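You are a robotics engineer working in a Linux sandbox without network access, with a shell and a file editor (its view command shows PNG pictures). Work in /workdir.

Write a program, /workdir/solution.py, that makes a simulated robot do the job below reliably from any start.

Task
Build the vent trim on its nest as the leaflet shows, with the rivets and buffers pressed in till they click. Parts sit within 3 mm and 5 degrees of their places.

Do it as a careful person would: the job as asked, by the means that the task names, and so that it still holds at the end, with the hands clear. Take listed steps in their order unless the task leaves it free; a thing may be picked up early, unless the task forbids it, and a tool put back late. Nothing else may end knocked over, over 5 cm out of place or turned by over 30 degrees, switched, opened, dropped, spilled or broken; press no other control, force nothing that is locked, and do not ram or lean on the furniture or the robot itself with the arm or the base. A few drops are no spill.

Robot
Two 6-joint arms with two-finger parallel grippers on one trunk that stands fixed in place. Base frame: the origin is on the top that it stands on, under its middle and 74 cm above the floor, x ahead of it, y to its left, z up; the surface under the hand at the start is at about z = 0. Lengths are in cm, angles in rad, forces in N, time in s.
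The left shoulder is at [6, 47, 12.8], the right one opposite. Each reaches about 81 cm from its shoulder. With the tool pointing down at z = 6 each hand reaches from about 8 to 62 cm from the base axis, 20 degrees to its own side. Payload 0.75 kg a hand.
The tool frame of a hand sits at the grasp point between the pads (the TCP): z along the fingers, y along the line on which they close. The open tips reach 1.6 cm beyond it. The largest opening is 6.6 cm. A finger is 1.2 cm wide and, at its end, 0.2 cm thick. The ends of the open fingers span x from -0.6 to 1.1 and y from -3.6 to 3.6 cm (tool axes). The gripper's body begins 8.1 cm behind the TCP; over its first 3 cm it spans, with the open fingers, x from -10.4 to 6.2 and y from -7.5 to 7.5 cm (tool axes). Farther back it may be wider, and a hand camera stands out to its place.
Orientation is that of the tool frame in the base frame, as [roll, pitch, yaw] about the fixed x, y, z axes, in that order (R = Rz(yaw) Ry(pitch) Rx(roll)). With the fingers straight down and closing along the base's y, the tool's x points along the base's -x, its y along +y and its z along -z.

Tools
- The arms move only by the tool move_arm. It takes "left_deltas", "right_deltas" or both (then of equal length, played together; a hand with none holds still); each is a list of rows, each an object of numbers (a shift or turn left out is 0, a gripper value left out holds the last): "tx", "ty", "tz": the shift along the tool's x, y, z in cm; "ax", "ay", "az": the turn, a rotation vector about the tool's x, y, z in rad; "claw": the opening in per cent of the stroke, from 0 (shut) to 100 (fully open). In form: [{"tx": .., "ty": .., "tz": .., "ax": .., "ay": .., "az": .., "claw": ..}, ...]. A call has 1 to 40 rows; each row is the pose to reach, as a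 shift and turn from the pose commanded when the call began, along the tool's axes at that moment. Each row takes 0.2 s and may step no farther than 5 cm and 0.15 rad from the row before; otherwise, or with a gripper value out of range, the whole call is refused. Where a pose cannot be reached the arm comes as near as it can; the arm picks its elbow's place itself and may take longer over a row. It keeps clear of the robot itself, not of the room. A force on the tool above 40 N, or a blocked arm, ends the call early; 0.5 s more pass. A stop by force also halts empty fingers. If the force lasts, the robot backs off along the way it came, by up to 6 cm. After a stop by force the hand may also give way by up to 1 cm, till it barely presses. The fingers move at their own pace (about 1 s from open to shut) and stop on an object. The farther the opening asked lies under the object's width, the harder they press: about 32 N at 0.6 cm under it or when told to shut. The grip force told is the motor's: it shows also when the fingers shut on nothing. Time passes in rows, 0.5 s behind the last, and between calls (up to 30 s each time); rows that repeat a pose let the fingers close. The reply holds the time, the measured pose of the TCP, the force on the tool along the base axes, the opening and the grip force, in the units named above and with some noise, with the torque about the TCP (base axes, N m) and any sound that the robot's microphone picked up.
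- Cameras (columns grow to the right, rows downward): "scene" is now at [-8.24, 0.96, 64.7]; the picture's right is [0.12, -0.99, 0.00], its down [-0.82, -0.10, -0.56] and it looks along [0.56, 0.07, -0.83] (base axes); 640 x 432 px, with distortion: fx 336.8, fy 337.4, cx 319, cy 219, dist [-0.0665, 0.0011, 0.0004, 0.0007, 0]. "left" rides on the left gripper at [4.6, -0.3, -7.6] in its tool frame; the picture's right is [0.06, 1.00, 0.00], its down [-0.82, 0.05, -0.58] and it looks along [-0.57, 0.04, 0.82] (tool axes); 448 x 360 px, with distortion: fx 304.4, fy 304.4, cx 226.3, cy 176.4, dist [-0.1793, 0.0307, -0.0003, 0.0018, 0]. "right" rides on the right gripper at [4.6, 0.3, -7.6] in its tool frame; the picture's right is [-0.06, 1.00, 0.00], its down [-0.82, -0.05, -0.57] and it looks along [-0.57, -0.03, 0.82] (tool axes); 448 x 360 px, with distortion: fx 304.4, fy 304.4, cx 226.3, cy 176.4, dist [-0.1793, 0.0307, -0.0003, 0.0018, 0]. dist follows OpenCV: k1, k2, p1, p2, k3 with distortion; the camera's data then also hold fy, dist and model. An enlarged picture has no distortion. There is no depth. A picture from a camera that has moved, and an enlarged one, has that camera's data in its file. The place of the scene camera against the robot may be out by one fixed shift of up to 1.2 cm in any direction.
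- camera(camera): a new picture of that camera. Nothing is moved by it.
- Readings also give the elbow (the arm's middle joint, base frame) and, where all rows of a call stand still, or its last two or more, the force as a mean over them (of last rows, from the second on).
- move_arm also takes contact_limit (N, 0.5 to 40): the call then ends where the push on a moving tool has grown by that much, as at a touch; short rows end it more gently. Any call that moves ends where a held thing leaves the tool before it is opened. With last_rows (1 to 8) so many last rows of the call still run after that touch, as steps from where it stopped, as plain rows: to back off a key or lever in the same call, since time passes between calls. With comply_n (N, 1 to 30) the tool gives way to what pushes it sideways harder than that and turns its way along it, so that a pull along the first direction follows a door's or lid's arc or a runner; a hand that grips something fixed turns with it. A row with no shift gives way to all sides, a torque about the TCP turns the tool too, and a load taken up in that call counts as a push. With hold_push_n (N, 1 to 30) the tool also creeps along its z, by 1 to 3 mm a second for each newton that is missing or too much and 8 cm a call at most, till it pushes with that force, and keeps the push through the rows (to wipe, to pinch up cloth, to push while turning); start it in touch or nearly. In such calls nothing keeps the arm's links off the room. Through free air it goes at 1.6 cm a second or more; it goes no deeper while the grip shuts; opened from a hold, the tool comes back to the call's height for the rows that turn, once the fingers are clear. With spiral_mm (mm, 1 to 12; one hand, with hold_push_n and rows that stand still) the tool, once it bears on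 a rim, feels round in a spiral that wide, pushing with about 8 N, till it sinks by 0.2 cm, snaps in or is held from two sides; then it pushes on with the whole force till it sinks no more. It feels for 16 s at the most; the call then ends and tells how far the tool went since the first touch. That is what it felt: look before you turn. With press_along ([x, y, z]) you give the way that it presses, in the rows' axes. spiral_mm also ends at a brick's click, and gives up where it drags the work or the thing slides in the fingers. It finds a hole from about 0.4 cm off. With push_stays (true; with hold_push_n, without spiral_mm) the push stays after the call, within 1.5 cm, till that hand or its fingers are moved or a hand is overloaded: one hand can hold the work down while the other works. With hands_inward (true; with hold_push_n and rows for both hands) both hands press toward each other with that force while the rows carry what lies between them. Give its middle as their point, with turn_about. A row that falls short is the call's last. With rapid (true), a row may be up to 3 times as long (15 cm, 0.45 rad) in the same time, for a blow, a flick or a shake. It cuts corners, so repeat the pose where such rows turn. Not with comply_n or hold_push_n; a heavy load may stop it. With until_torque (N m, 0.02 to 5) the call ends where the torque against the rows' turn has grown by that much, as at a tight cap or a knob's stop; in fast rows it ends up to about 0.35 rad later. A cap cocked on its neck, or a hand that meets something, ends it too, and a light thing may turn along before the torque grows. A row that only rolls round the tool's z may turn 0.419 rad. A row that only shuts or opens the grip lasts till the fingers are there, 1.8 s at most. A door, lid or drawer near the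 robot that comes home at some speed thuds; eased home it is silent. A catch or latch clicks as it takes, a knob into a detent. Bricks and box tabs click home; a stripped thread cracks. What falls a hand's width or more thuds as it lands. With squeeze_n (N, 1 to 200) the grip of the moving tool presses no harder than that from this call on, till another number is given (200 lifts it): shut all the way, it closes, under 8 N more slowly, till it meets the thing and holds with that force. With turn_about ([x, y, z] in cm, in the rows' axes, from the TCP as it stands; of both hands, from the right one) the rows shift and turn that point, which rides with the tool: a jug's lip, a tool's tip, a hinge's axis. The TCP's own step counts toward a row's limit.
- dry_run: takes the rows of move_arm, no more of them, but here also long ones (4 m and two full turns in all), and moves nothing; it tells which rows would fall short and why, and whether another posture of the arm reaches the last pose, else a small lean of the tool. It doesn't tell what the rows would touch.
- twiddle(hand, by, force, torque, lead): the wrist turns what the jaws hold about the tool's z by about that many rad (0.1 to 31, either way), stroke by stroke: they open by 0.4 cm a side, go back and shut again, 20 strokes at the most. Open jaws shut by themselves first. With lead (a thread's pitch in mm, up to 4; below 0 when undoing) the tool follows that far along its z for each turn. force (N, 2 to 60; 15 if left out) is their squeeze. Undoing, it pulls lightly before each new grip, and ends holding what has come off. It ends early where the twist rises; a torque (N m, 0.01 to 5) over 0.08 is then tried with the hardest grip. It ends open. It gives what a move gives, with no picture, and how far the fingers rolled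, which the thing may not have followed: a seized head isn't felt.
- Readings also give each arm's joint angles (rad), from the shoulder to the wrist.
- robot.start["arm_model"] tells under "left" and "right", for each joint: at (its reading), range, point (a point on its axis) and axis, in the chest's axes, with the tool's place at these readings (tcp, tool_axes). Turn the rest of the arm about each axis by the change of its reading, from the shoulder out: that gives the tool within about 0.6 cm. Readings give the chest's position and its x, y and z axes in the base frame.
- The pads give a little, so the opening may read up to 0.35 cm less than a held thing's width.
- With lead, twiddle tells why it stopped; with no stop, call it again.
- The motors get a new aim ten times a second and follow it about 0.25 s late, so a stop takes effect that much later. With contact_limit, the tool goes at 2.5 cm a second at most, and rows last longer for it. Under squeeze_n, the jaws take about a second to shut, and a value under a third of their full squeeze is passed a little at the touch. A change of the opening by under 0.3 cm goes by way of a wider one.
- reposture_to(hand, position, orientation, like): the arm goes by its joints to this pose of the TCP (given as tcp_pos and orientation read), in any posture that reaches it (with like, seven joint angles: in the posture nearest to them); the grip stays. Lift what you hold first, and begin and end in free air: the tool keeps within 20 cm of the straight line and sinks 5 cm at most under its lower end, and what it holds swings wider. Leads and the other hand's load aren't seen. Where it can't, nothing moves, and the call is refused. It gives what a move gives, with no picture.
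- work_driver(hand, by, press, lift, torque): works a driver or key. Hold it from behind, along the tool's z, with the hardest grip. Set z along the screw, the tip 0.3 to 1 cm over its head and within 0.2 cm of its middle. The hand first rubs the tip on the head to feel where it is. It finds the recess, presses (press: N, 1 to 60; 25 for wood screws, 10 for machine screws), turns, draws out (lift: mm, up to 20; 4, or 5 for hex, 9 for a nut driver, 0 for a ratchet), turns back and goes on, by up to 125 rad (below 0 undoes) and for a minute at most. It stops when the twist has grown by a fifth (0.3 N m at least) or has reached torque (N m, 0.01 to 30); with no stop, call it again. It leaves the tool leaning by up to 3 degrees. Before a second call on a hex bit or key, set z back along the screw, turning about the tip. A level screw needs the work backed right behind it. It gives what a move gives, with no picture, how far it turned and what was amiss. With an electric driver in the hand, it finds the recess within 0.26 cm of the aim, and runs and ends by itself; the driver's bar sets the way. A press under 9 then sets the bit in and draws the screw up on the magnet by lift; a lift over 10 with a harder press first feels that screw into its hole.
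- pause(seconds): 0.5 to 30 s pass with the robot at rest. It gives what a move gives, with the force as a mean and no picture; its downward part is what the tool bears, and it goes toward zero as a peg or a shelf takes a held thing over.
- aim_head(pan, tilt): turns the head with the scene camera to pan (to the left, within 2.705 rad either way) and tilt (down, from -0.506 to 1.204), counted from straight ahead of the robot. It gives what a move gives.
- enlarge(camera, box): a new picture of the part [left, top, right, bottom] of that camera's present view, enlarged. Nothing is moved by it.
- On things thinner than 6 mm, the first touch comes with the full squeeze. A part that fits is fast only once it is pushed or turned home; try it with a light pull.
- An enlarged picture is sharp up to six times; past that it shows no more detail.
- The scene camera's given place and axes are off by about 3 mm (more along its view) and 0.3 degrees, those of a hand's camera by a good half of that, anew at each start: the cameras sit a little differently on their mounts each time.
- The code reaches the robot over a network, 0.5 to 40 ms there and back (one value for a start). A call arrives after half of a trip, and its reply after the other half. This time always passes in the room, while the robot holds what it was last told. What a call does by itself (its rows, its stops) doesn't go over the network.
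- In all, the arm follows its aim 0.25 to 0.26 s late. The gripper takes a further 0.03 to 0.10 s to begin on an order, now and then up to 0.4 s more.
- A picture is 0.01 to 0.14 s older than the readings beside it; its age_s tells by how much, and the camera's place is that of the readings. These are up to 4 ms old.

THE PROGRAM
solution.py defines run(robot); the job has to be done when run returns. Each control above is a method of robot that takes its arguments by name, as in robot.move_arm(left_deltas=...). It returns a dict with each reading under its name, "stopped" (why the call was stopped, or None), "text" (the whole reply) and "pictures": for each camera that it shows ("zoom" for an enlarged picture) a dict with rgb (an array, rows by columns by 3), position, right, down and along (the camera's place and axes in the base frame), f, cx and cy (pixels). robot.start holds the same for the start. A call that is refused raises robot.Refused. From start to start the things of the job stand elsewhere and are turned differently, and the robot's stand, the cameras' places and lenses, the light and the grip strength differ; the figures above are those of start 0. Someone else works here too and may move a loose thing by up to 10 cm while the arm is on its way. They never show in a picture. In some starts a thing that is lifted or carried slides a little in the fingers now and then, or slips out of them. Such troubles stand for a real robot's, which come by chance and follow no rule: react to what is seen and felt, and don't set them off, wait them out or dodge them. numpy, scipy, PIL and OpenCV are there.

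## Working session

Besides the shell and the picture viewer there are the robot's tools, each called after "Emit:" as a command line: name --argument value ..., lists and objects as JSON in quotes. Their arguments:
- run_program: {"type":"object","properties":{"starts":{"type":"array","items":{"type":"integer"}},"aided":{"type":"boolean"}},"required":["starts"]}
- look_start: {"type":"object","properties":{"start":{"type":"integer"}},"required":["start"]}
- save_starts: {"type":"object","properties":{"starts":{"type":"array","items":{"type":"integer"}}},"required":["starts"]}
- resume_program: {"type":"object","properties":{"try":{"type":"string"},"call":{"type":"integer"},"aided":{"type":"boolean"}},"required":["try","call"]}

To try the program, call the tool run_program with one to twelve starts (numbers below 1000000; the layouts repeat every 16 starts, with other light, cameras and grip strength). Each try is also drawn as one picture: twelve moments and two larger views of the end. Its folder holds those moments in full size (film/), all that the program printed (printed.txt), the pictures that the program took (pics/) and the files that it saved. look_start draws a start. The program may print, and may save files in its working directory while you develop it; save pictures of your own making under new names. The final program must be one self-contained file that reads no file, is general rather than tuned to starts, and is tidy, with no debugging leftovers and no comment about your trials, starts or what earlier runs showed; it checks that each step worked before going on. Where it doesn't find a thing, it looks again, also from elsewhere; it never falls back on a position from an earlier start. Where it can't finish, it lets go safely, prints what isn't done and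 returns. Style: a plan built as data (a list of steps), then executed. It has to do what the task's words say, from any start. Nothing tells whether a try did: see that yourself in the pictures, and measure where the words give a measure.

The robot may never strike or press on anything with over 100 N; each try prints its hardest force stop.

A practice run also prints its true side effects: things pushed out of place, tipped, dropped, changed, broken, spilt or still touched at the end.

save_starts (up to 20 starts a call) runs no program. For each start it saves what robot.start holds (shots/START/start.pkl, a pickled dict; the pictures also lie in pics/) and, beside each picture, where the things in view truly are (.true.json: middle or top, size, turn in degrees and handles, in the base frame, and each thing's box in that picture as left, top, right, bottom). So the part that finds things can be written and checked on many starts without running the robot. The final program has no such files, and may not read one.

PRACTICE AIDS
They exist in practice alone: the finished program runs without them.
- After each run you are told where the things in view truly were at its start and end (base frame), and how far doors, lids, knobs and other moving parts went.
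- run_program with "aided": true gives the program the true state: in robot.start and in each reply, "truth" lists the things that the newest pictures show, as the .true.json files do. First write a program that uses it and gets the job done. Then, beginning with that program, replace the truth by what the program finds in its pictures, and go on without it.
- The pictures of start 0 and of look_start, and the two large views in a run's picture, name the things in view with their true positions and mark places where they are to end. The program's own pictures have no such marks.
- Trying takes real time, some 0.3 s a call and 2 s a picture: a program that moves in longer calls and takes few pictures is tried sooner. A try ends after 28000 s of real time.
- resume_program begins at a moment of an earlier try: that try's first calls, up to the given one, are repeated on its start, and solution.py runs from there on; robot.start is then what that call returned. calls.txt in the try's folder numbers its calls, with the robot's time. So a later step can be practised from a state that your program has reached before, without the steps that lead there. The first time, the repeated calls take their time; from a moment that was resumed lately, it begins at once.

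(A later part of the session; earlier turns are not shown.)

```bash
cd /workdir/dev; wc -l src/*; cat src/a_base.py src/b_shapes.py src/c_parts.py
```

```text
   122 src/a_base.py
   184 src/b_shapes.py
   172 src/c_parts.py
   213 src/d_vision.py
   112 src/e_belief.py
   159 src/f_arm.py
   242 src/g_cell.py
   123 src/h_routes.py
   317 src/i_survey.py
   122 src/j_grasps.py
   201 src/k_handling.py
   108 src/l_task.py
  2075 total
"""Builds the vent trim on its nest.

Parts are found and followed by fitting their outlines to the pictures. One Kalman filter
holds their poses together with the errors of the arms and cameras, so every picture also
calibrates the robot. Lengths are in cm, angles in rad and forces in N; a pose is a 4x4 matrix.
"""
from collections import namedtuple
from contextlib import suppress
from functools import cached_property, lru_cache, partial
from itertools import product

import cv2
import numpy as np
from scipy import fft, ndimage
from scipy.linalg import block_diag
from scipy.spatial import ConvexHull, cKDTree
from scipy.spatial.distance import cdist

# ------------------------------------------------------------------ poses

X, Y, Z = range(3)
UP = np.array([0.0, 0.0, 1.0])


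def shift(x=0.0, y=0.0, z=0.0):
    pose = np.tile(np.eye(4), np.broadcast(x, y, z).shape + (1, 1))
    pose[..., X, 3], pose[..., Y, 3], pose[..., Z, 3] = x, y, z
    return pose


def turn(axis, angle):
    pose = np.tile(np.eye(4), np.shape(angle) + (1, 1))
    i, j = (axis + 1) % 3, (axis + 2) % 3
    pose[..., i, i] = pose[..., j, j] = np.cos(angle)
    pose[..., j, i], pose[..., i, j] = np.sin(angle), -np.sin(angle)
    return pose


def from_twist(twist):
    """The pose for a shift and a rotation vector, given as six numbers."""
    pose = np.eye(4)
    pose[:3, :3], pose[:3, 3] = cv2.Rodrigues(np.array(twist[3:], float))[0], twist[:3]
    return pose


def to_twist(pose):
    return np.concatenate([pose[:3, 3], cv2.Rodrigues(pose[:3, :3].copy())[0].ravel()])


def between(a, b):
    """Pose b as seen from pose a."""
    return np.linalg.inv(a) @ b


def apply(pose, points):
    return np.atleast_2d(points) @ np.swapaxes(pose[..., :3, :3], -1, -2) + pose[..., None, :3, 3]


def length(vectors):
    return np.linalg.norm(vectors, axis=-1)


def unit(vectors):
    return vectors / (length(vectors)[..., None] + 1e-12)


def tilt_of(pose):
    return np.arccos(np.clip(pose[..., Z, Z], -1, 1))


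def heading(vector):
    return np.arctan2(vector[..., Y], vector[..., X])


# ------------------------------------------------------------------ arm kinematics

SHOULDER = {"left": np.array([6.0, 47.0, 12.8]), "right": np.array([6.0, -47.0, 12.8])}
UPPER_ARM, ELBOW_OFFSET, FOREARM, HAND = 30.0, 5.955, 30.0, 19.98
JOINT_AXES = (Z, Y, Y, Z, Y, Z)
JOINT_LOW = np.array([-2.6, -1.5, 0.45, -2.6, 0.25, -2.95])
JOINT_HIGH = np.array([2.6, 1.19, 3.0, 2.6, 2.13, 2.95])


def joint_frames(side, joints):
    """The frames of the six joints; the last one is the tool's."""
    links = (SHOULDER[side], 0, (ELBOW_OFFSET, 0, UPPER_ARM), (0, 0, FOREARM), 0, (0, 0, HAND))
    frames = [np.eye(4)]
    for i, (axis, link) in enumerate(zip(JOINT_AXES, links)):
        step = turn(axis, joints[..., i])
        step[..., :3, 3] = link
        frames.append(frames[-1] @ step)
    return frames[1:]


def tool_pose(side, joints):
    return joint_frames(side, joints)[-1]


def tool_jacobian(side, joints, point=None):
    """Shift of a point on the tool and turn of the tool for each joint, in base axes."""
    frames = joint_frames(side, joints)
    point = frames[-1][:3, 3] if point is None else point
    axes = np.array([frame[:3, axis] for frame, axis in zip(frames, JOINT_AXES)])
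    return np.c_[np.cross(axes, point - np.array(frames)[:, :3, 3]), axes].T


def joints_for(side, pose):
    """Elbow-up joint angles for tool poses; NaN where they are out of reach."""
    wrist = pose[..., :3, 3] - HAND * pose[..., :3, Z] - SHOULDER[side]
    out, up, span = length(wrist[..., :2]), wrist[..., Z], length(wrist)
    upper = np.hypot(UPPER_ARM, ELBOW_OFFSET)
    cosine = (upper ** 2 + span ** 2 - FOREARM ** 2) / (2 * upper * span)
    lean = np.arctan2(out, up) - np.arccos(np.where(np.abs(cosine) <= 1, cosine, np.nan))
    forearm = np.arctan2(out - upper * np.sin(lean), up - upper * np.cos(lean))
    waist, shoulder = heading(wrist), lean - np.arctan2(ELBOW_OFFSET, UPPER_ARM)
    rest = np.swapaxes(turn(Z, waist) @ turn(Y, forearm), -1, -2) @ pose
    return np.stack([waist, shoulder, forearm - shoulder, heading(rest[..., Z]), tilt_of(rest),
                     np.arctan2(rest[..., Z, Y], -rest[..., Z, X])], -1)


def joint_margin(joints):
    return np.nan_to_num(np.minimum(joints - JOINT_LOW, JOINT_HIGH - joints).min(-1), nan=-1.0)
# ------------------------------------------------------------------ shapes

EDGE_STEP = 0.07


def edge_samples(start, end, face_a, face_b):
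    """Rows of (point, tangent, normal of one face, normal of the other) along an edge."""
    start, end = np.array(start, float), np.array(end, float)
    count = max(1, round(length(end - start) / EDGE_STEP))
    rows = np.tile([start, unit(end - start), face_a, face_b], (count, 1, 1))
    rows[:, 0] += (end - start) * ((np.arange(count) + 0.5) / count)[:, None]
    return rows


def sides_of(polygon, height):
    corners = np.c_[np.array(polygon), np.full(len(polygon), height)]
    return zip(corners, np.roll(corners, -1, 0))


class Shape:
    """A solid, known by its edges and by a test for points inside it."""
    softness = 1.0                                  # how far its edges stray in a picture, against sharp ones

    def __init__(self, edges):
        self.edges = np.concatenate(edges)
        self.low, self.high = self.edges[:, 0].min(0), self.edges[:, 0].max(0)
        self.corners = np.array(list(product(*zip(self.low, self.high))))

    def inside(self, points):
        raise NotImplementedError

    @cached_property
    def cloud(self):
        """Points on the solid's edges and just under its surface."""
        axes = [np.linspace(low + 0.04, high - 0.04, int((high - low) / 0.25) + 2)
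                for low, high in zip(self.low, self.high)]
        points = np.stack(np.meshgrid(*axes), -1)
        solid = self.inside(points)
        return np.r_[points[solid & ~ndimage.binary_erosion(solid)], self.edges[::5, 0]]

    @cached_property
    def sparse_cloud(self):
        return self.cloud[np.unique(np.rint(self.cloud / 1.5), axis=0, return_index=True)[1]]

    def hides(self, points, eye):
        """Which of the points lie behind the solid, seen from the eye."""
        ray = eye - points + 1e-9
        limits = (np.array([self.low, self.high])[:, None] - points) / ray
        enter, leave = limits.min(0).max(1).clip(0, 1), limits.max(0).min(1).clip(0, 1)
        hidden = leave > enter
        steps = np.linspace(enter[hidden], leave[hidden], 24)[..., None]
        hidden[hidden] = self.inside(points[hidden] + steps * ray[hidden]).any(0)
        return hidden

    def outline(self, eye):
        """Points, tangents, outward normals and weights of the edges turned to the eye."""
        point, tangent, face_a, face_b = np.swapaxes(self.edges, 0, 1)
        ray = eye - point
        sees_a, sees_b = (ray * face_a).sum(1) > 0, (ray * face_b).sum(1) > 0
        flatness = (face_a * face_b).sum(1)
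        rim = sees_a != sees_b
        weight = rim + (sees_a & sees_b) * np.select([flatness > 0.9999, flatness < 0.6], [1, 0.3])
        outward = unit(np.cross(ray, tangent))
        outward *= np.sign((outward * (face_a + face_b)).sum(1))[:, None]
        outward = np.where(rim[:, None], outward, unit(face_a + face_b))
        return [column[weight > 0] for column in (point, tangent, outward, weight)]


class Turned(Shape):
    """A body of revolution about z; the profile lists (z, radius) from the bottom up."""
    softness = 1.4

    def __init__(self, profile):
        self.profile = np.array(profile, float)
        corners = np.array([(radius, 0, z) for z, radius in profile], float)
        faces = [-UP, *unit(np.cross([0, 1, 0], np.diff(corners, axis=0))), UP]
        sides = 48
        half = turn(Z, np.pi / sides)[:3, :3]
        edges = []
        for i, corner in enumerate(corners):
            count = round(2 * np.pi * corner[X] / EDGE_STEP)
            edges.append(self.around(np.array([[corner, (0, 1, 0), faces[i], faces[i + 1]]]), count))
            if i and corner[Z] > corners[i - 1, Z]:
                flank = edge_samples(corners[i - 1], corner, half @ faces[i], half.T @ faces[i])
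                edges.append(self.around(flank, sides))
        super().__init__(edges)

    @staticmethod
    def around(rows, count):
        return np.concatenate([rows @ turn(Z, 2 * np.pi * i / count)[:3, :3] for i in range(count)])

    def inside(self, points):
        return length(points[..., :2]) < np.interp(points[..., Z], *self.profile.T, left=0, right=0)


class Plate(Shape):
    """A flat-bottomed part. Each layer sets the height within a polygon; later ones prevail."""
    CELL = 0.025

    def __init__(self, layers, pins=(), sockets=(), shiny=False):
        corners = np.concatenate([polygon for polygon, _ in layers])
        self.origin, self.shiny = corners.min(0) - 0.5, shiny
        self.heights = np.zeros(self.cell(corners.max(0) + 0.5)[::-1], np.float32)
        for polygon, height in layers:
            cv2.fillPoly(self.heights, [self.cell(np.array(polygon))], height)
        edges = [edge_samples(*side, -UP, -UP) for polygon in sockets for side in sides_of(polygon, 0.0)]
        for polygon, _ in layers:
            for start, end in sides_of(polygon, 0.0):
                edges += self.wall_edges(start, end) + self.wall_edges(end, start)
        for (x, y), pin in pins:
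            edges.append(pin.edges + np.outer([1, 0, 0, 0], [x, y, 0]))
            cv2.fillPoly(self.heights, [self.cell(disc(x, y, pin.high[X] / 2))], pin.high[Z])
        super().__init__(edges)

    def wall_edges(self, start, end):
        normal = unit(np.cross(end - start, UP))
        top = edge_samples(start, end, normal, UP)
        inner, outer = (self.height(top[:, 0] + side * normal) for side in (-0.05, 0.05))
        foot = edge_samples(start, end, normal, -UP)[(inner > 0) & (outer == 0)]
        top[:, 0, Z] = inner
        return [top[inner > outer], foot]

    def outline(self, eye):
        """The sides of a shiny plate mirror the bench, so its top edges show better than its foot."""
        point, tangent, outward, weight = super().outline(eye)
        return point, tangent, outward, np.where(point[:, Z] > 0, 1, 0.3) if self.shiny else weight

    def cell(self, points):
        return np.rint((points[..., :2] - self.origin) / self.CELL).astype(np.int32)

    def height(self, points):
        cells = self.cell(points).clip(0, np.array(self.heights.shape[::-1]) - 1)
        return self.heights[cells[..., Y], cells[..., X]]

    def inside(self, points):
        return (points[..., Z] > 0) & (points[..., Z] < self.height(points))


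class Blocks(Shape):
    """Convex solids, each given by its corners, with lines (start, end, normal) drawn on them."""

    def __init__(self, *blocks, lines=(), softness=1.0):
        self.softness = softness
        hulls = [ConvexHull(corners) for corners in blocks]
        self.planes = [np.unique(hull.equations.round(5), axis=0) for hull in hulls]
        edges = [edge_samples(start, end, normal, normal) for start, end, normal in lines]
        for hull in hulls:
            normals = hull.equations[:, :3]
            for i, neighbours in enumerate(hull.neighbors):
                for j in neighbours[neighbours > i]:
                    if normals[i] @ normals[j] < 0.99:
                        ends = hull.points[np.intersect1d(hull.simplices[i], hull.simplices[j])]
                        rows = edge_samples(*ends, normals[i], normals[j])
                        edges.append(rows[~self.inside(rows[:, 0] + 0.003 * (normals[i] + normals[j]))])
        super().__init__(edges)

    def inside(self, points):
        columns = points.reshape(-1, 3).T
        within = [(planes[:, :3] @ columns < -planes[:, 3:]).all(0) for planes in self.planes]
        return np.any(within, 0).reshape(points.shape[:-1])


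def box(x0, x1, y0, y1):
    return np.array([(x0, y0), (x1, y0), (x1, y1), (x0, y1)], float)


def rounded_block(half_x, half_y, low, high, radius):
    core = np.array([half_x, half_y, (high - low) / 2]) - radius
    corner = core + radius * unit(np.array(list(product((0, 1), repeat=3))[1:]))
    return np.concatenate([corner * signs for signs in product((-1, 1), repeat=3)]) + UP * (low + high) / 2


def disc(x, y, radius):
    angles = np.arange(32) * np.pi / 16
    return np.c_[x + radius * np.cos(angles), y + radius * np.sin(angles)]


def mirrored(*points):
    """The points and, in reverse order, their mirror images in x."""
    return np.array([*points, *[(-x, y) for x, y in points[::-1]]], float)


def holes(centres, radius=0.31):
    return [(disc(x, y, radius), 0.0) for x, y in centres]
# ------------------------------------------------------------------ the parts

NEST_TOP, CARRIER_TOP, POCKET_FLOOR, COVER_TOP = 1.2, 1.17, 0.47, 1.07
PROUD = 0.5                                         # how far a stud stands out when it is let go
NEST_PINS = mirrored((12.7, 2.22))
EAR_HOLES = mirrored((12.7, 1.8))
TAB_HOLES = mirrored((6.0, 6.4))
RIM_HOLES = mirrored((10.3, 4.5), (4.0, -5.1))
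BAR_HOLES = [(0.0, 4.0), (0.0, -4.0)]


def nest_shape():
    pin = Turned([(NEST_TOP, 0.4), (2.68, 0.4), (2.98, 0.22)])
    return Plate([(box(-16.69, 16.69, -1.99, 0.38), 0.51), (box(-14.45, 14.45, -9.2, 9.2), NEST_TOP)],
                 pins=[(centre, pin) for centre in NEST_PINS], shiny=True)


def carrier_shape():
    pin = Turned([(CARRIER_TOP, 0.27), (1.55, 0.27), (1.8, 0.15)])
    layers = [(mirrored((11.48, 4.99), (11.48, -3.7), (5.0, -7.59)), CARRIER_TOP),
              (box(-13.98, 13.98, 0.61, 2.99), CARRIER_TOP)]
    layers += [(box(x - 1.19, x + 1.19, 4.5, 7.59), CARRIER_TOP) for x in (-6, 6)]
    layers += [(box(x - 0.76, x + 0.76, near, 4.06), POCKET_FLOOR)
               for x, near in mirrored((2, -6.66), (6, -5.66))]
    layers += [(mirrored((9.21, 2.71), (9.21, -2.4), (4.37, -5.31)), 0.0)]
    layers += holes(mirrored((10.3, 3.2), (4.0, 3.8), (4.0, -6.4))) + holes(TAB_HOLES) + holes(EAR_HOLES, 0.43)
    return Plate(layers, pins=[(centre, pin) for centre in mirrored((8.0, 3.8), (10.3, -1.2))])


def rim_shape():
    band = np.r_[mirrored((11.06, 5.86), (11.06, -2.12), (4.87, -5.86)),
                 mirrored((-9.54, 5.86), (-9.54, -1.27), (-4.46, -4.34))]
    return Plate([(band, COVER_TOP)] + holes(RIM_HOLES, 0.3))


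def bar_shape():
    return Plate([(box(-0.76, 0.76, -9.16, 9.16), COVER_TOP)] + holes(BAR_HOLES, 0.3),
                 sockets=[disc(0, y, 0.3) for y in (-8, 8)])


def vane_shape(half, rib):
    stripe = sides_of(box(-0.31, 0.31, 0.3 - rib, rib - 0.3), 1.48)
    return Blocks(rounded_block(0.7, half, 0, 0.58, 0.06), rounded_block(0.68, rib, 0.2, 1.42, 0.26),
                  lines=[(start, end, UP) for start, end in stripe])


def holder_shape():
    return Plate([(box(-9, 9, -4, 4), 1.57)] + holes(product((-6.75, -2.25, 2.25, 6.75), (-2.25, 2.25)), 0.3))


def rivet_shape():
    return Turned([(-2.1, 0.15), (-1.88, 0.28), (0, 0.28), (0, 0.7), (0.55, 0.7), (0.7, 0.55)])


def buffer_shape():
    return Turned([(-1.1, 0.15), (-0.88, 0.28), (0, 0.28), (0, 0.75), (0.9, 0.75), (1.2, 0.52)])


def leaflet_shape():
    """The leaning board on its stand, with the frames printed on it."""
    board = turn(X, np.radians(60))
    lines = [((-20, y, 0), (20, y, 0)) for y in (9.7, 18.5, 27.2)]
    lines += [((x, low, 0), (x, high, 0))
              for x, low, high in ((-10.1, 1, 27.2), (0, 9.7, 27.2), (5, 1, 9.7), (10.1, 9.7, 27.2))]
    return Blocks([(x, y, z) for x in (-21, 21) for y, z in ((0, 0), (15.1, 26.15), (16, 0))],
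                  lines=[(*apply(board, line), board[:3, Z]) for line in lines], softness=1.8)


# Cross-sections of a finger: z, its x range, and its y range counted from half the opening.
FINGER = np.array([(1.555, -0.2, 0.8, -0.01, 0.145), (-3.2, -1.97, 1.72, 0.48, 2.275),
                   (-4.7, -2.6, 2.6, 0.62, 2.7), (-6.3, -2.8, 2.7, 0.75, 2.7)])
TIP = shift(0.3, 0.0, 1.555)


@lru_cache(64)
def finger_shape(width, sections=4, grown=0.0):
    """Both fingers in the tool's frame."""
    rings = [[(x, width / 2 + y, z) for x, y in product((x0, x1), (y0, y1))]
             for z, x0, x1, y0, y1 in FINGER[:sections] + grown * np.array([1, -1, 1, -1, 1])]
    return Blocks(*[np.array(a + b) * [1, side, 1] for a, b in zip(rings, rings[1:]) for side in (-1, 1)])


@lru_cache(64)
def finger_balls(width):
    """Rows of (x, y, z, radius) that fill both fingers."""
    balls = []
    for z in (1.48, 1.25, 0.95, 0.55, 0.0, -0.7, -1.6, -2.8, -4.2, -5.6, -7.0):
        x0, x1, y0, y1 = (np.interp(-z, -FINGER[:, 0], column) for column in FINGER.T[1:])
        radius = (y1 - y0) / 2
        balls += [(x, side * (width + y0 + y1) / 2, z, 1.15 * radius)
                  for x in np.linspace(x0 + radius, x1 - radius, 4 if z > 0.5 else 3) for side in (-1, 1)]
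    return np.array(balls)


HAND_BALLS = np.array([(x, y, -9.6, 2.0) for x in (-1.9, 1.4) for y in (-6.1, -3, 0, 3, 6.1)]
                      + [(5.2, 0, -8.0, 1.7), (4.5, 0, -11.0, 2.2), (-5.5, 0, -11.0, 2.9)]
                      + [(-8.8, y, z, 2.4) for y in (-1, 1) for z in (-10.2, -12.5)]
                      + [(0, 0, z, 4.5) for z in (-13.5, -17.0, -20.0)])


def resting(shape, tilt):
    """The pose of a shape that is tipped about its y and lies on the level z = 0, about the origin."""
    points = apply(turn(Y, tilt), shape.edges[:, 0])
    return shift(-(points[:, X].min() + points[:, X].max()) / 2, 0, -points[:, Z].min()) @ turn(Y, tilt)


# Poses of the fingertips in the part's frame, and the pose in which the part is then laid on the bench.
Grip = namedtuple("Grip", "width poses laid")


class Kind:
    """A sort of thing. It is seated with its first grip; depth is how far it then goes in."""
    round = False

    def __init__(self, name, shape, count=1, symmetry=1, holds=(), width=0.0, depth=0.0, tint=None):
        self.name, self.shape, self.count, self.depth, self.tint = name, shape, count, depth, tint
        self.symmetries = turn(Z, np.arange(symmetry) * 2 * np.pi / symmetry)
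        self.rests = self.usual = self.tipped(0)    # how it can lie on the bench, and how it is mostly found
        self.unusual = []                           # how else it may lie after a fall
        poses = [shift(x, y, z + 0.5 * abs(np.sin(lean))) @ turn(Z, yaw + flip) @ turn(Y, np.pi + lean)
                 for x, y, z, yaw in holds for flip in (0, np.pi) for lean in np.radians(np.arange(-45, 36, 5))]
        self.grips = [Grip(width, np.array(poses), self.rests[0])]

    def tipped(self, *degrees):
        return [resting(self.shape, tilt) for tilt in np.radians(degrees)]


class Rod(Kind):
    """A vane or the bar. From its side or back it is laid down on an edge, so that it rolls a quarter turn."""

    def __init__(self, name, shape, count, height, width, depth, tint):
        top = shape.high[Z]
        super().__init__(name, shape, count, 2, [(0, 0, height, np.pi / 2)], width, depth, tint)
        self.rests, self.unusual = self.tipped(0, 90, -90, 180), self.tipped(90, 180)
        self.swatch = np.linspace((0, -2, top), (0, 2, top), 20)
        for roll, across in ((90, top), (180, width)):
            rolled = shift(z=top / 2) @ turn(Y, -np.radians(roll)) @ shift(z=-top / 2)
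            self.grips.append(Grip(across, rolled @ shift(z=0.2) @ self.grips[0].poses, self.tipped(roll - 53)[0]))


class Stud(Kind):
    """A rivet or buffer. It is held round its head or, just to move it, askew or by its stem, its ends or its brim."""
    round = True

    def __init__(self, name, shape, count, rests, leans, head, tint):
        low, high = shape.low[Z], shape.high[Z]
        super().__init__(name, shape, count, 24, depth=-low - PROUD, tint=tint)
        self.rests, self.usual = self.tipped(*rests), self.tipped(*rests, *leans)
        self.unusual = self.tipped(*{0, 45, 130} - {*rests, *leans})
        self.swatch = shape.cloud[shape.cloud[:, Z] > 0]
        fan = turn(Y, np.radians(np.arange(0, 360, 4))) @ shift(z=0.25)
        endwise, level = turn(Y, np.pi / 2) @ turn(Z, [-np.pi / 2, np.pi / 2]), self.tipped(90)[0]
        skewed = [np.r_[turn(X, skew) @ fan[::2], turn(X, -skew) @ fan[::2]] for skew in (0.3, 0.6)]
        self.grips = [Grip(2 * shape.high[X], shift(z=head) @ fan, level),
                      *[Grip(2 * shape.high[X] + 0.1, shift(z=head) @ poses, self.rests[0]) for poses in skewed],
                      Grip(0.56, shift(z=-0.85) @ fan[fan[:, Z, Z] > -0.1], level),
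                      Grip(high - low, shift(x=0.25, z=(low + high) / 2) @ endwise, level),
                      Grip(high, shift(x=-0.28, z=high / 2) @ endwise, level)]


NEST = Kind("nest", nest_shape())
LEAFLET = Kind("leaflet", leaflet_shape())
HOLDER = Kind("rivet holder", holder_shape())
CARRIER = Kind("carrier", carrier_shape(), holds=[(0, 3.85, 0.25, 0), (0, -6.45, 0.25, 0)], width=2.3, depth=1.8)
RIM = Kind("rim", rim_shape(), holds=[(0, -5.1, 0.25, 0)], width=1.55, depth=0.65)
BAR = Rod("closing bar", bar_shape(), 1, height=0.25, width=1.55, depth=0.65, tint="plain")
LONG_VANE = Rod("long vane", vane_shape(5.3, 3.71), 2, height=0.4, width=1.4, depth=0.7, tint="plain")
SHORT_VANE = Rod("short vane", vane_shape(4.8, 3.01), 2, height=0.4, width=1.4, depth=0.7, tint="red")
RIVET = Stud("rivet", rivet_shape(), 6, rests=(77.4, 180), leans=(45,), head=0.28, tint="plain")
BUFFER = Stud("buffer", buffer_shape(), 2, rests=(90, 0, 180), leans=(), head=0.5, tint="yellow")
FIXTURES, FRAMES = (NEST, LEAFLET, HOLDER), (CARRIER, RIM)
RODS, STUDS = (BAR, LONG_VANE, SHORT_VANE), (BUFFER, RIVET)
```

```bash
cd /workdir/dev; cat src/k_handling.py src/l_task.py
```

```text
# ------------------------------------------------------------------ handling parts

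GRIPPED = [0.08, 0.08, 0.05, 0.1, 0.1, 0.1]         # how a part moves as the fingers shut or open on it
SLIPPED = [0.3, 0.02, 0.3, 0.1, 0.5, 0.1]           # how it may slip between them


def confirm(cell, body, cameras, leeway, beside=None):
    """Looks for a body where it should be, and gives it up for lost if it is not there."""
    support = cell.track(body, cameras, leeway, beside)
    if support is not None and support < SEEN:
        cell.forget(body)
        raise Trouble(f"the {body.kind.name} is not where it should be")


def all_cameras(arm):
    return [arm.side, "scene", arm.cell.other(arm).side]


def nearest(pose, options):
    """The option that is turned least against a pose."""
    return options[np.trace(between(pose, options), axis1=1, axis2=2).argmax()]


def misfit(body, seat):
    """How far the body is from its seat at the worst: sideways and in height."""
    points = body.shape.corners * ([0, 0, 1] if body.kind.round else 1)
    errors = apply(body.pose(), points) - apply(nearest(body.pose(), seat @ body.kind.symmetries), points)
    return length(errors[:, :2]).max(), np.abs(errors[:, Z]).max()


def pick(cell, move):
    arm, body, grasp = move.arm, move.body, move.grasp
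    park(cell.other(arm))
    travel(arm, above(arm, body.pose() @ grasp), move.width + 2 * SPARE)
    confirm(cell, body, [arm.side], RESTING)
    arm.slide(above(arm, body.pose() @ grasp, 1.8), opening=move.width + SPARE)
    confirm(cell, body, [arm.side], RESTING)
    arm.settle(body.pose() @ grasp)
    cell.track(body, [arm.side], RESTING)
    arm.grip(0.0)
    if not move.width - 0.4 < arm.width < move.width + 0.2:
        arm.grip(move.width + SPARE)
        raise Trouble(f"the fingers have not got the {body.kind.name}")
    body.hand_to(arm)
    offset = to_twist(between(TIP, body.anchor @ grasp)) * [1, 0, 1, 0, 1, 0]       # the pads square the part
    body.anchor = TIP @ from_twist(offset) @ np.linalg.inv(grasp)
    body.loosen(GRIPPED)
    arm.held, arm.held_width = body, arm.width
    arm.slide(above(arm, arm.tip()))
    cell.track(body, [arm.side], SLIPPED)


def choose_pose(cell, arm, poses):
    """The handiest of some poses for the held part, and the fingertip pose that goes with it."""
    tips = poses @ between(arm.held.pose(), arm.tip())
    way = length(tips[:, :3, 3] - arm.tip()[:3, 3])
    costs = access_costs(arm, cell.clearance(arm), arm.width, shift(z=0.15) @ tips, way / 50)
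    if abs(arm.width - arm.held_width) > 0.25 or not np.isfinite(costs).any():
        raise Trouble(f"the {arm.held.kind.name} sits badly in the fingers")
    return poses[costs.argmin()], tips[costs.argmin()]


def carry(cell, arm, poses):
    """Takes the held part to above the handiest of some poses, and returns that one."""
    pose, tip = choose_pose(cell, arm, poses)
    travel(arm, above(arm, tip))
    return pose


def tip_for(cell, arm, pose):
    """The fingertip pose that gives the held part this pose."""
    return choose_pose(cell, arm, pose[None])[1]


def release(cell, arm, parent, local_pose, sigma):
    """Lets the held part go, draws back, and checks that it has come to rest as expected."""
    body, arm.held = arm.held, None
    body.set(body.kind, local_pose, parent)
    body.loosen(sigma)
    on_finger = abs(arm.tip()[Z, Y]) > 0.5
    arm.grip(arm.width + (0.5 if on_finger else SPARE + 0.1))
    if on_finger:
        arm.slide(arm.tip() @ shift(z=-2), 0.3)
    arm.slide(above(arm, arm.tip()))
    confirm(cell, body, all_cameras(arm), ASKEW, None if parent is TABLE else parent)


def put_down(cell, arm, spots):
    """Lays the held part on the bench, in the handiest of some poses."""
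    body, kind = arm.held, arm.held.kind
    spot = carry(cell, arm, spots)
    cell.track(body, [arm.side], SLIPPED)
    arm.slide(tip_for(cell, arm, shift(z=0.05) @ spot), 0.6)
    rests = (turn(Z, np.radians(np.arange(360)))[:, None] @ kind.rests).reshape(-1, 4, 4)
    rest = nearest(squared(kind, body.pose()), rests)
    release(cell, arm, TABLE, shift(*(body.pose() - rest)[:2, 3]) @ rest, RESTING)


def lay_aside(cell, arm):
    """Lays the held part on a free spot nearby: a stud with the hand upright, any other the way up that it is."""
    body, arm.held_width = arm.held, arm.width
    tip = turn(Y, np.pi) if body.kind.round else arm.tip()
    pose = tip @ between(arm.tip(), body.pose())
    points = apply(pose, body.shape.cloud)
    rest = shift(*-points.mean(0)[:2], -min(points[:, Z].min(), tip[Z, 3] - 0.5)) @ pose
    put_down(cell, arm, free_spots(body.shape, rest, cell.clearance(arm)))


def take_aim(cell, arm, base):
    """Measures where the held part is against the work, from all sides."""
    view = cell.look(arm.side)
    for mark in cell.fitted:
        if mark.kind in (NEST, CARRIER, RIM, BAR) and base in (mark, mark.parent):
            cell.observe(view, mark)
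    if (cell.track(arm.held, all_cameras(arm), SLIPPED, base) or 0) < SEEN:
        raise Trouble(f"the {arm.held.kind.name} is not to be seen in the fingers")


def circling(kind, attempt):
    """The way into a seat with pins or a hole: down in small circles, till their chamfers take over."""
    heights = np.r_[np.linspace(kind.depth + 0.4, kind.depth - 0.35, 19), np.arange(kind.depth - 0.45, 0, -0.15), 0, 0]
    rows = np.arange(len(heights))
    circle = min(0.1 + 0.04 * attempt, 0.2) * np.interp(rows, [6, 16, 20], [0, 1, 0]) * np.exp(1.1j * rows)
    return shift(circle.real, circle.imag, heights)


def cornering(kind, side, end):
    """The way into a vane's pockets: one corner dips in, and is led along to the end wall and the side wall."""
    marks = np.array([  # row, the corner's x, y and z, roll, pitch, yaw
        (0, -0.35, -0.4, 1.1, 0.25, 0.07, 0), (5, -0.35, -0.4, 0.33, 0.25, 0.07, 0),
        (10, -0.35, 0.3, 0.33, 0.25, 0.07, 0), (15, -0.35, 0.3, 0.33, 0.25, -0.005, 0),
        (21, 0.4, 0.05, 0.33, 0.25, 0, 0), (26, 0.35, 0.05, 0.3, 0, 0, 0),
        (29, 0.3, 0.05, 0.2, 0, 0, 0.02), (34, 0.25, 0, 0.1, 0, 0, -0.02),
        (37, 0, 0, 0, 0, 0, 0), (38, 0, 0, 0, 0, 0, 0)])
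    x, y, z, roll, pitch, yaw = (np.interp(np.arange(39), marks[:, 0], column) for column in marks.T[1:])
    corner = kind.shape.high * [side, end, 0]
    return (turn(Z, yaw) @ shift(side * x, end * y, z) @ shift(*corner)
            @ turn(X, -end * pitch) @ turn(Y, side * roll) @ shift(*-corner))


def way_in(arm, seat, attempt):
    """The held part's poses on its way into a seat, in the seat's frame."""
    kind, hold = arm.held.kind, between(arm.held.pose(), arm.tip())
    if kind not in (LONG_VANE, SHORT_VANE):
        return circling(kind, attempt)
    ways = [cornering(kind, side, (-1) ** attempt) for side in (-1, 1)]
    return min(ways, key=lambda way: strain(arm, seat @ way @ hold).max())


def seat_part(cell, arm, base, seat):
    body, kind = arm.held, arm.held.kind
    seat = between(base.pose(), carry(cell, arm, release_poses(kind, base.pose() @ seat)))
    take_aim(cell, arm, base)
    for attempt in range(5):
        way = seat @ way_in(arm, base.pose() @ seat, attempt)
        for _ in range(3):
            arm.slide(tip_for(cell, arm, base.pose() @ way[0]))
            take_aim(cell, arm, base)
            if misfit(body, base.pose() @ way[0])[0] < 0.4:
                break
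        hold = between(base.pose() @ seat, tip_for(cell, arm, base.pose() @ seat))
        arm.follow(base.pose() @ way @ hold, np.r_[np.zeros(len(way) - 2), 2.0, 2.0])
        body.loosen(GRIPPED)
        take_aim(cell, arm, base)
        sideways, height = misfit(body, base.pose() @ seat)
        if sideways < 0.35 and height < (0.35 if kind.round else 0.55 * kind.depth):
            arm.follow(arm.tip()[None], 0.1)
            return release(cell, arm, base, seat, GRIPPED)
        arm.slide(shift(z=kind.depth + 0.3) @ arm.tip(), 0.5)
    raise Trouble(f"the {kind.name} does not go into its seat")


def clicked(cell):
    return "snap" in cell.heard or "click" in cell.heard


def press(cell, body, base, seat):
    """Pushes a stud home with the shut fingertips."""
    crown = base.pose() @ seat @ shift(z=body.shape.high[Z])
    tips = np.concatenate([crown @ body.kind.symmetries @ turn(X, np.pi + lean) for lean in np.arange(-4, 5) / 10])
    arms = list(cell.arms.values())
    costs = np.array([access_costs(arm, cell.clearance(arm, [body, *arms]), -SPARE, tips, 4 * tips[:, Z, Y] ** 2)
                      + 0.05 * np.nan_to_num(length(arm.joints_at(tips) - arm.joints)) for arm in arms])
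    if not np.isfinite(costs).any():
        raise Trouble(f"no hand can press the {body.kind.name}")
    i, j = np.unravel_index(costs.argmin(), costs.shape)
    arm, home = arms[i], between(base.pose(), tips[j])
    park(cell.other(arm))
    travel(arm, above(arm, tips[j]), 0.0)
    cell.track(base, [arm.side])
    confirm(cell, body, [arm.side], ASKEW)
    proud = misfit(body, base.pose() @ seat)[1]
    arm.settle(shift(z=proud + 0.4) @ base.pose() @ home)
    arm.follow(shift(z=np.linspace(proud + 0.3, 0, 8)) @ base.pose() @ home, 0.1)
    for push in (5, 10, 15, 20, 25, 30):
        arm.follow(np.array([base.pose() @ home] * 3), np.linspace(push - 3, push, 3))
        if clicked(cell):
            break
    arm.follow(shift(z=np.r_[0, 0, 0, 0.3, 1, 2, HOVER]) @ arm.tip(), push * np.r_[0.6, 0.3, np.zeros(5)])
    body.loosen([0.01, 0.01, proud, 0.05, 0.05, 0.0])
    confirm(cell, body, all_cameras(arm), ASKEW, base)
# ------------------------------------------------------------------ the job

Step = namedtuple("Step", "what kind base seat")


def over(holes_at, z):
    return [shift(x, y, z) for x, y in holes_at]


RIM_SEAT, BAR_SEAT = shift(0, -1.3, CARRIER_TOP), shift(0, 3.8, CARRIER_TOP) @ turn(Z, np.pi / 2)
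PLAN = [
    Step("carrier on the nest's pins", CARRIER, NEST, shift(*(NEST_PINS - EAR_HOLES)[0], NEST_TOP)),
    *[Step("long vane in a middle pocket", LONG_VANE, CARRIER, shift(x, -1.3, POCKET_FLOOR)) for x in (-2, 2)],
    *[Step("short vane in an outer pocket", SHORT_VANE, CARRIER, shift(x, -0.8, POCKET_FLOOR)) for x in (-6, 6)],
    Step("rim on the carrier", RIM, CARRIER, RIM_SEAT),
    Step("closing bar on the carrier", BAR, CARRIER, BAR_SEAT),
    *[Step("rivet in the rim", RIVET, CARRIER, RIM_SEAT @ hole) for hole in over(RIM_HOLES, COVER_TOP)],
    *[Step("rivet in the closing bar", RIVET, CARRIER, BAR_SEAT @ hole) for hole in over(BAR_HOLES, COVER_TOP)],
    *[Step("buffer in a tab", BUFFER, CARRIER, hole) for hole in over(TAB_HOLES, CARRIER_TOP)],
]
ATTEMPTS = 14


def occupant(cell, step):
    """The part that sits in a step's seat, if there is one; a stud may still stand proud."""
    seat = cell.known(step.base)[0].pose() @ step.seat
    for body in cell.loose(step.kind):
        sideways, height = misfit(body, seat)
        if sideways < 0.35 and height < (1.2 if step.kind.round else 0.3):
            return body
    return None


def advance(cell, step):
    """Does the next thing that a step needs; returns whether the step is done."""
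    base, body = cell.known(step.base)[0], occupant(cell, step)
    if body and (not step.kind.round or clicked(cell)):
        body.hand_to(base)
        cell.fitted.append(body)
        return True
    if body:
        press(cell, body, base, step.seat)
        return False
    move = plan_move(cell, seek(cell, step.kind), base.pose() @ step.seat)
    try:
        pick(cell, move)
    except Trouble:
        cell.failures.append(move.body.centre())
        raise
    cell.heard = ""
    if move.spot is None:
        seat_part(cell, move.arm, base, step.seat)
    else:
        put_down(cell, move.arm, move.spot @ step.kind.symmetries)
    return False


def recover(cell):
    """Gets both hands empty and off the work after a trouble."""
    for arm in cell.arms.values():
        if arm.held:
            arm.grip(0.0)
            if arm.width < 0.2:
                cell.forget(arm.held)
                arm.held = None
        if arm.tip()[Z, 3] < NEST_TOP + HOVER:
            arm.slide(above(arm, arm.tip()))
        if arm.held:
            lay_aside(cell, arm)


def carry_out(cell, step):
    """Works at a step until it is done; returns whether it is."""
    troubled = False
    for _ in range(ATTEMPTS):
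        try:
            if troubled:
                recover(cell)
            troubled = False
            if advance(cell, step):
                return True
        except Trouble as trouble:
            print(f"{step.what}: {trouble}")
            troubled = True
    return False


def withdraw(cell):
    """Leaves both hands empty and clear of the work."""
    for _ in range(3):
        with suppress(Trouble):
            recover(cell)
            for arm in cell.arms.values():
                park(arm)
            return


def run(robot):
    cell, done = Cell(robot), 0
    try:
        survey(cell)
        while done < len(PLAN) and carry_out(cell, PLAN[done]):
            done += 1
        withdraw(cell)
    except Trouble as trouble:
        print(trouble)
    for step in PLAN[done:]:
        print("Not done:", step.what)
```

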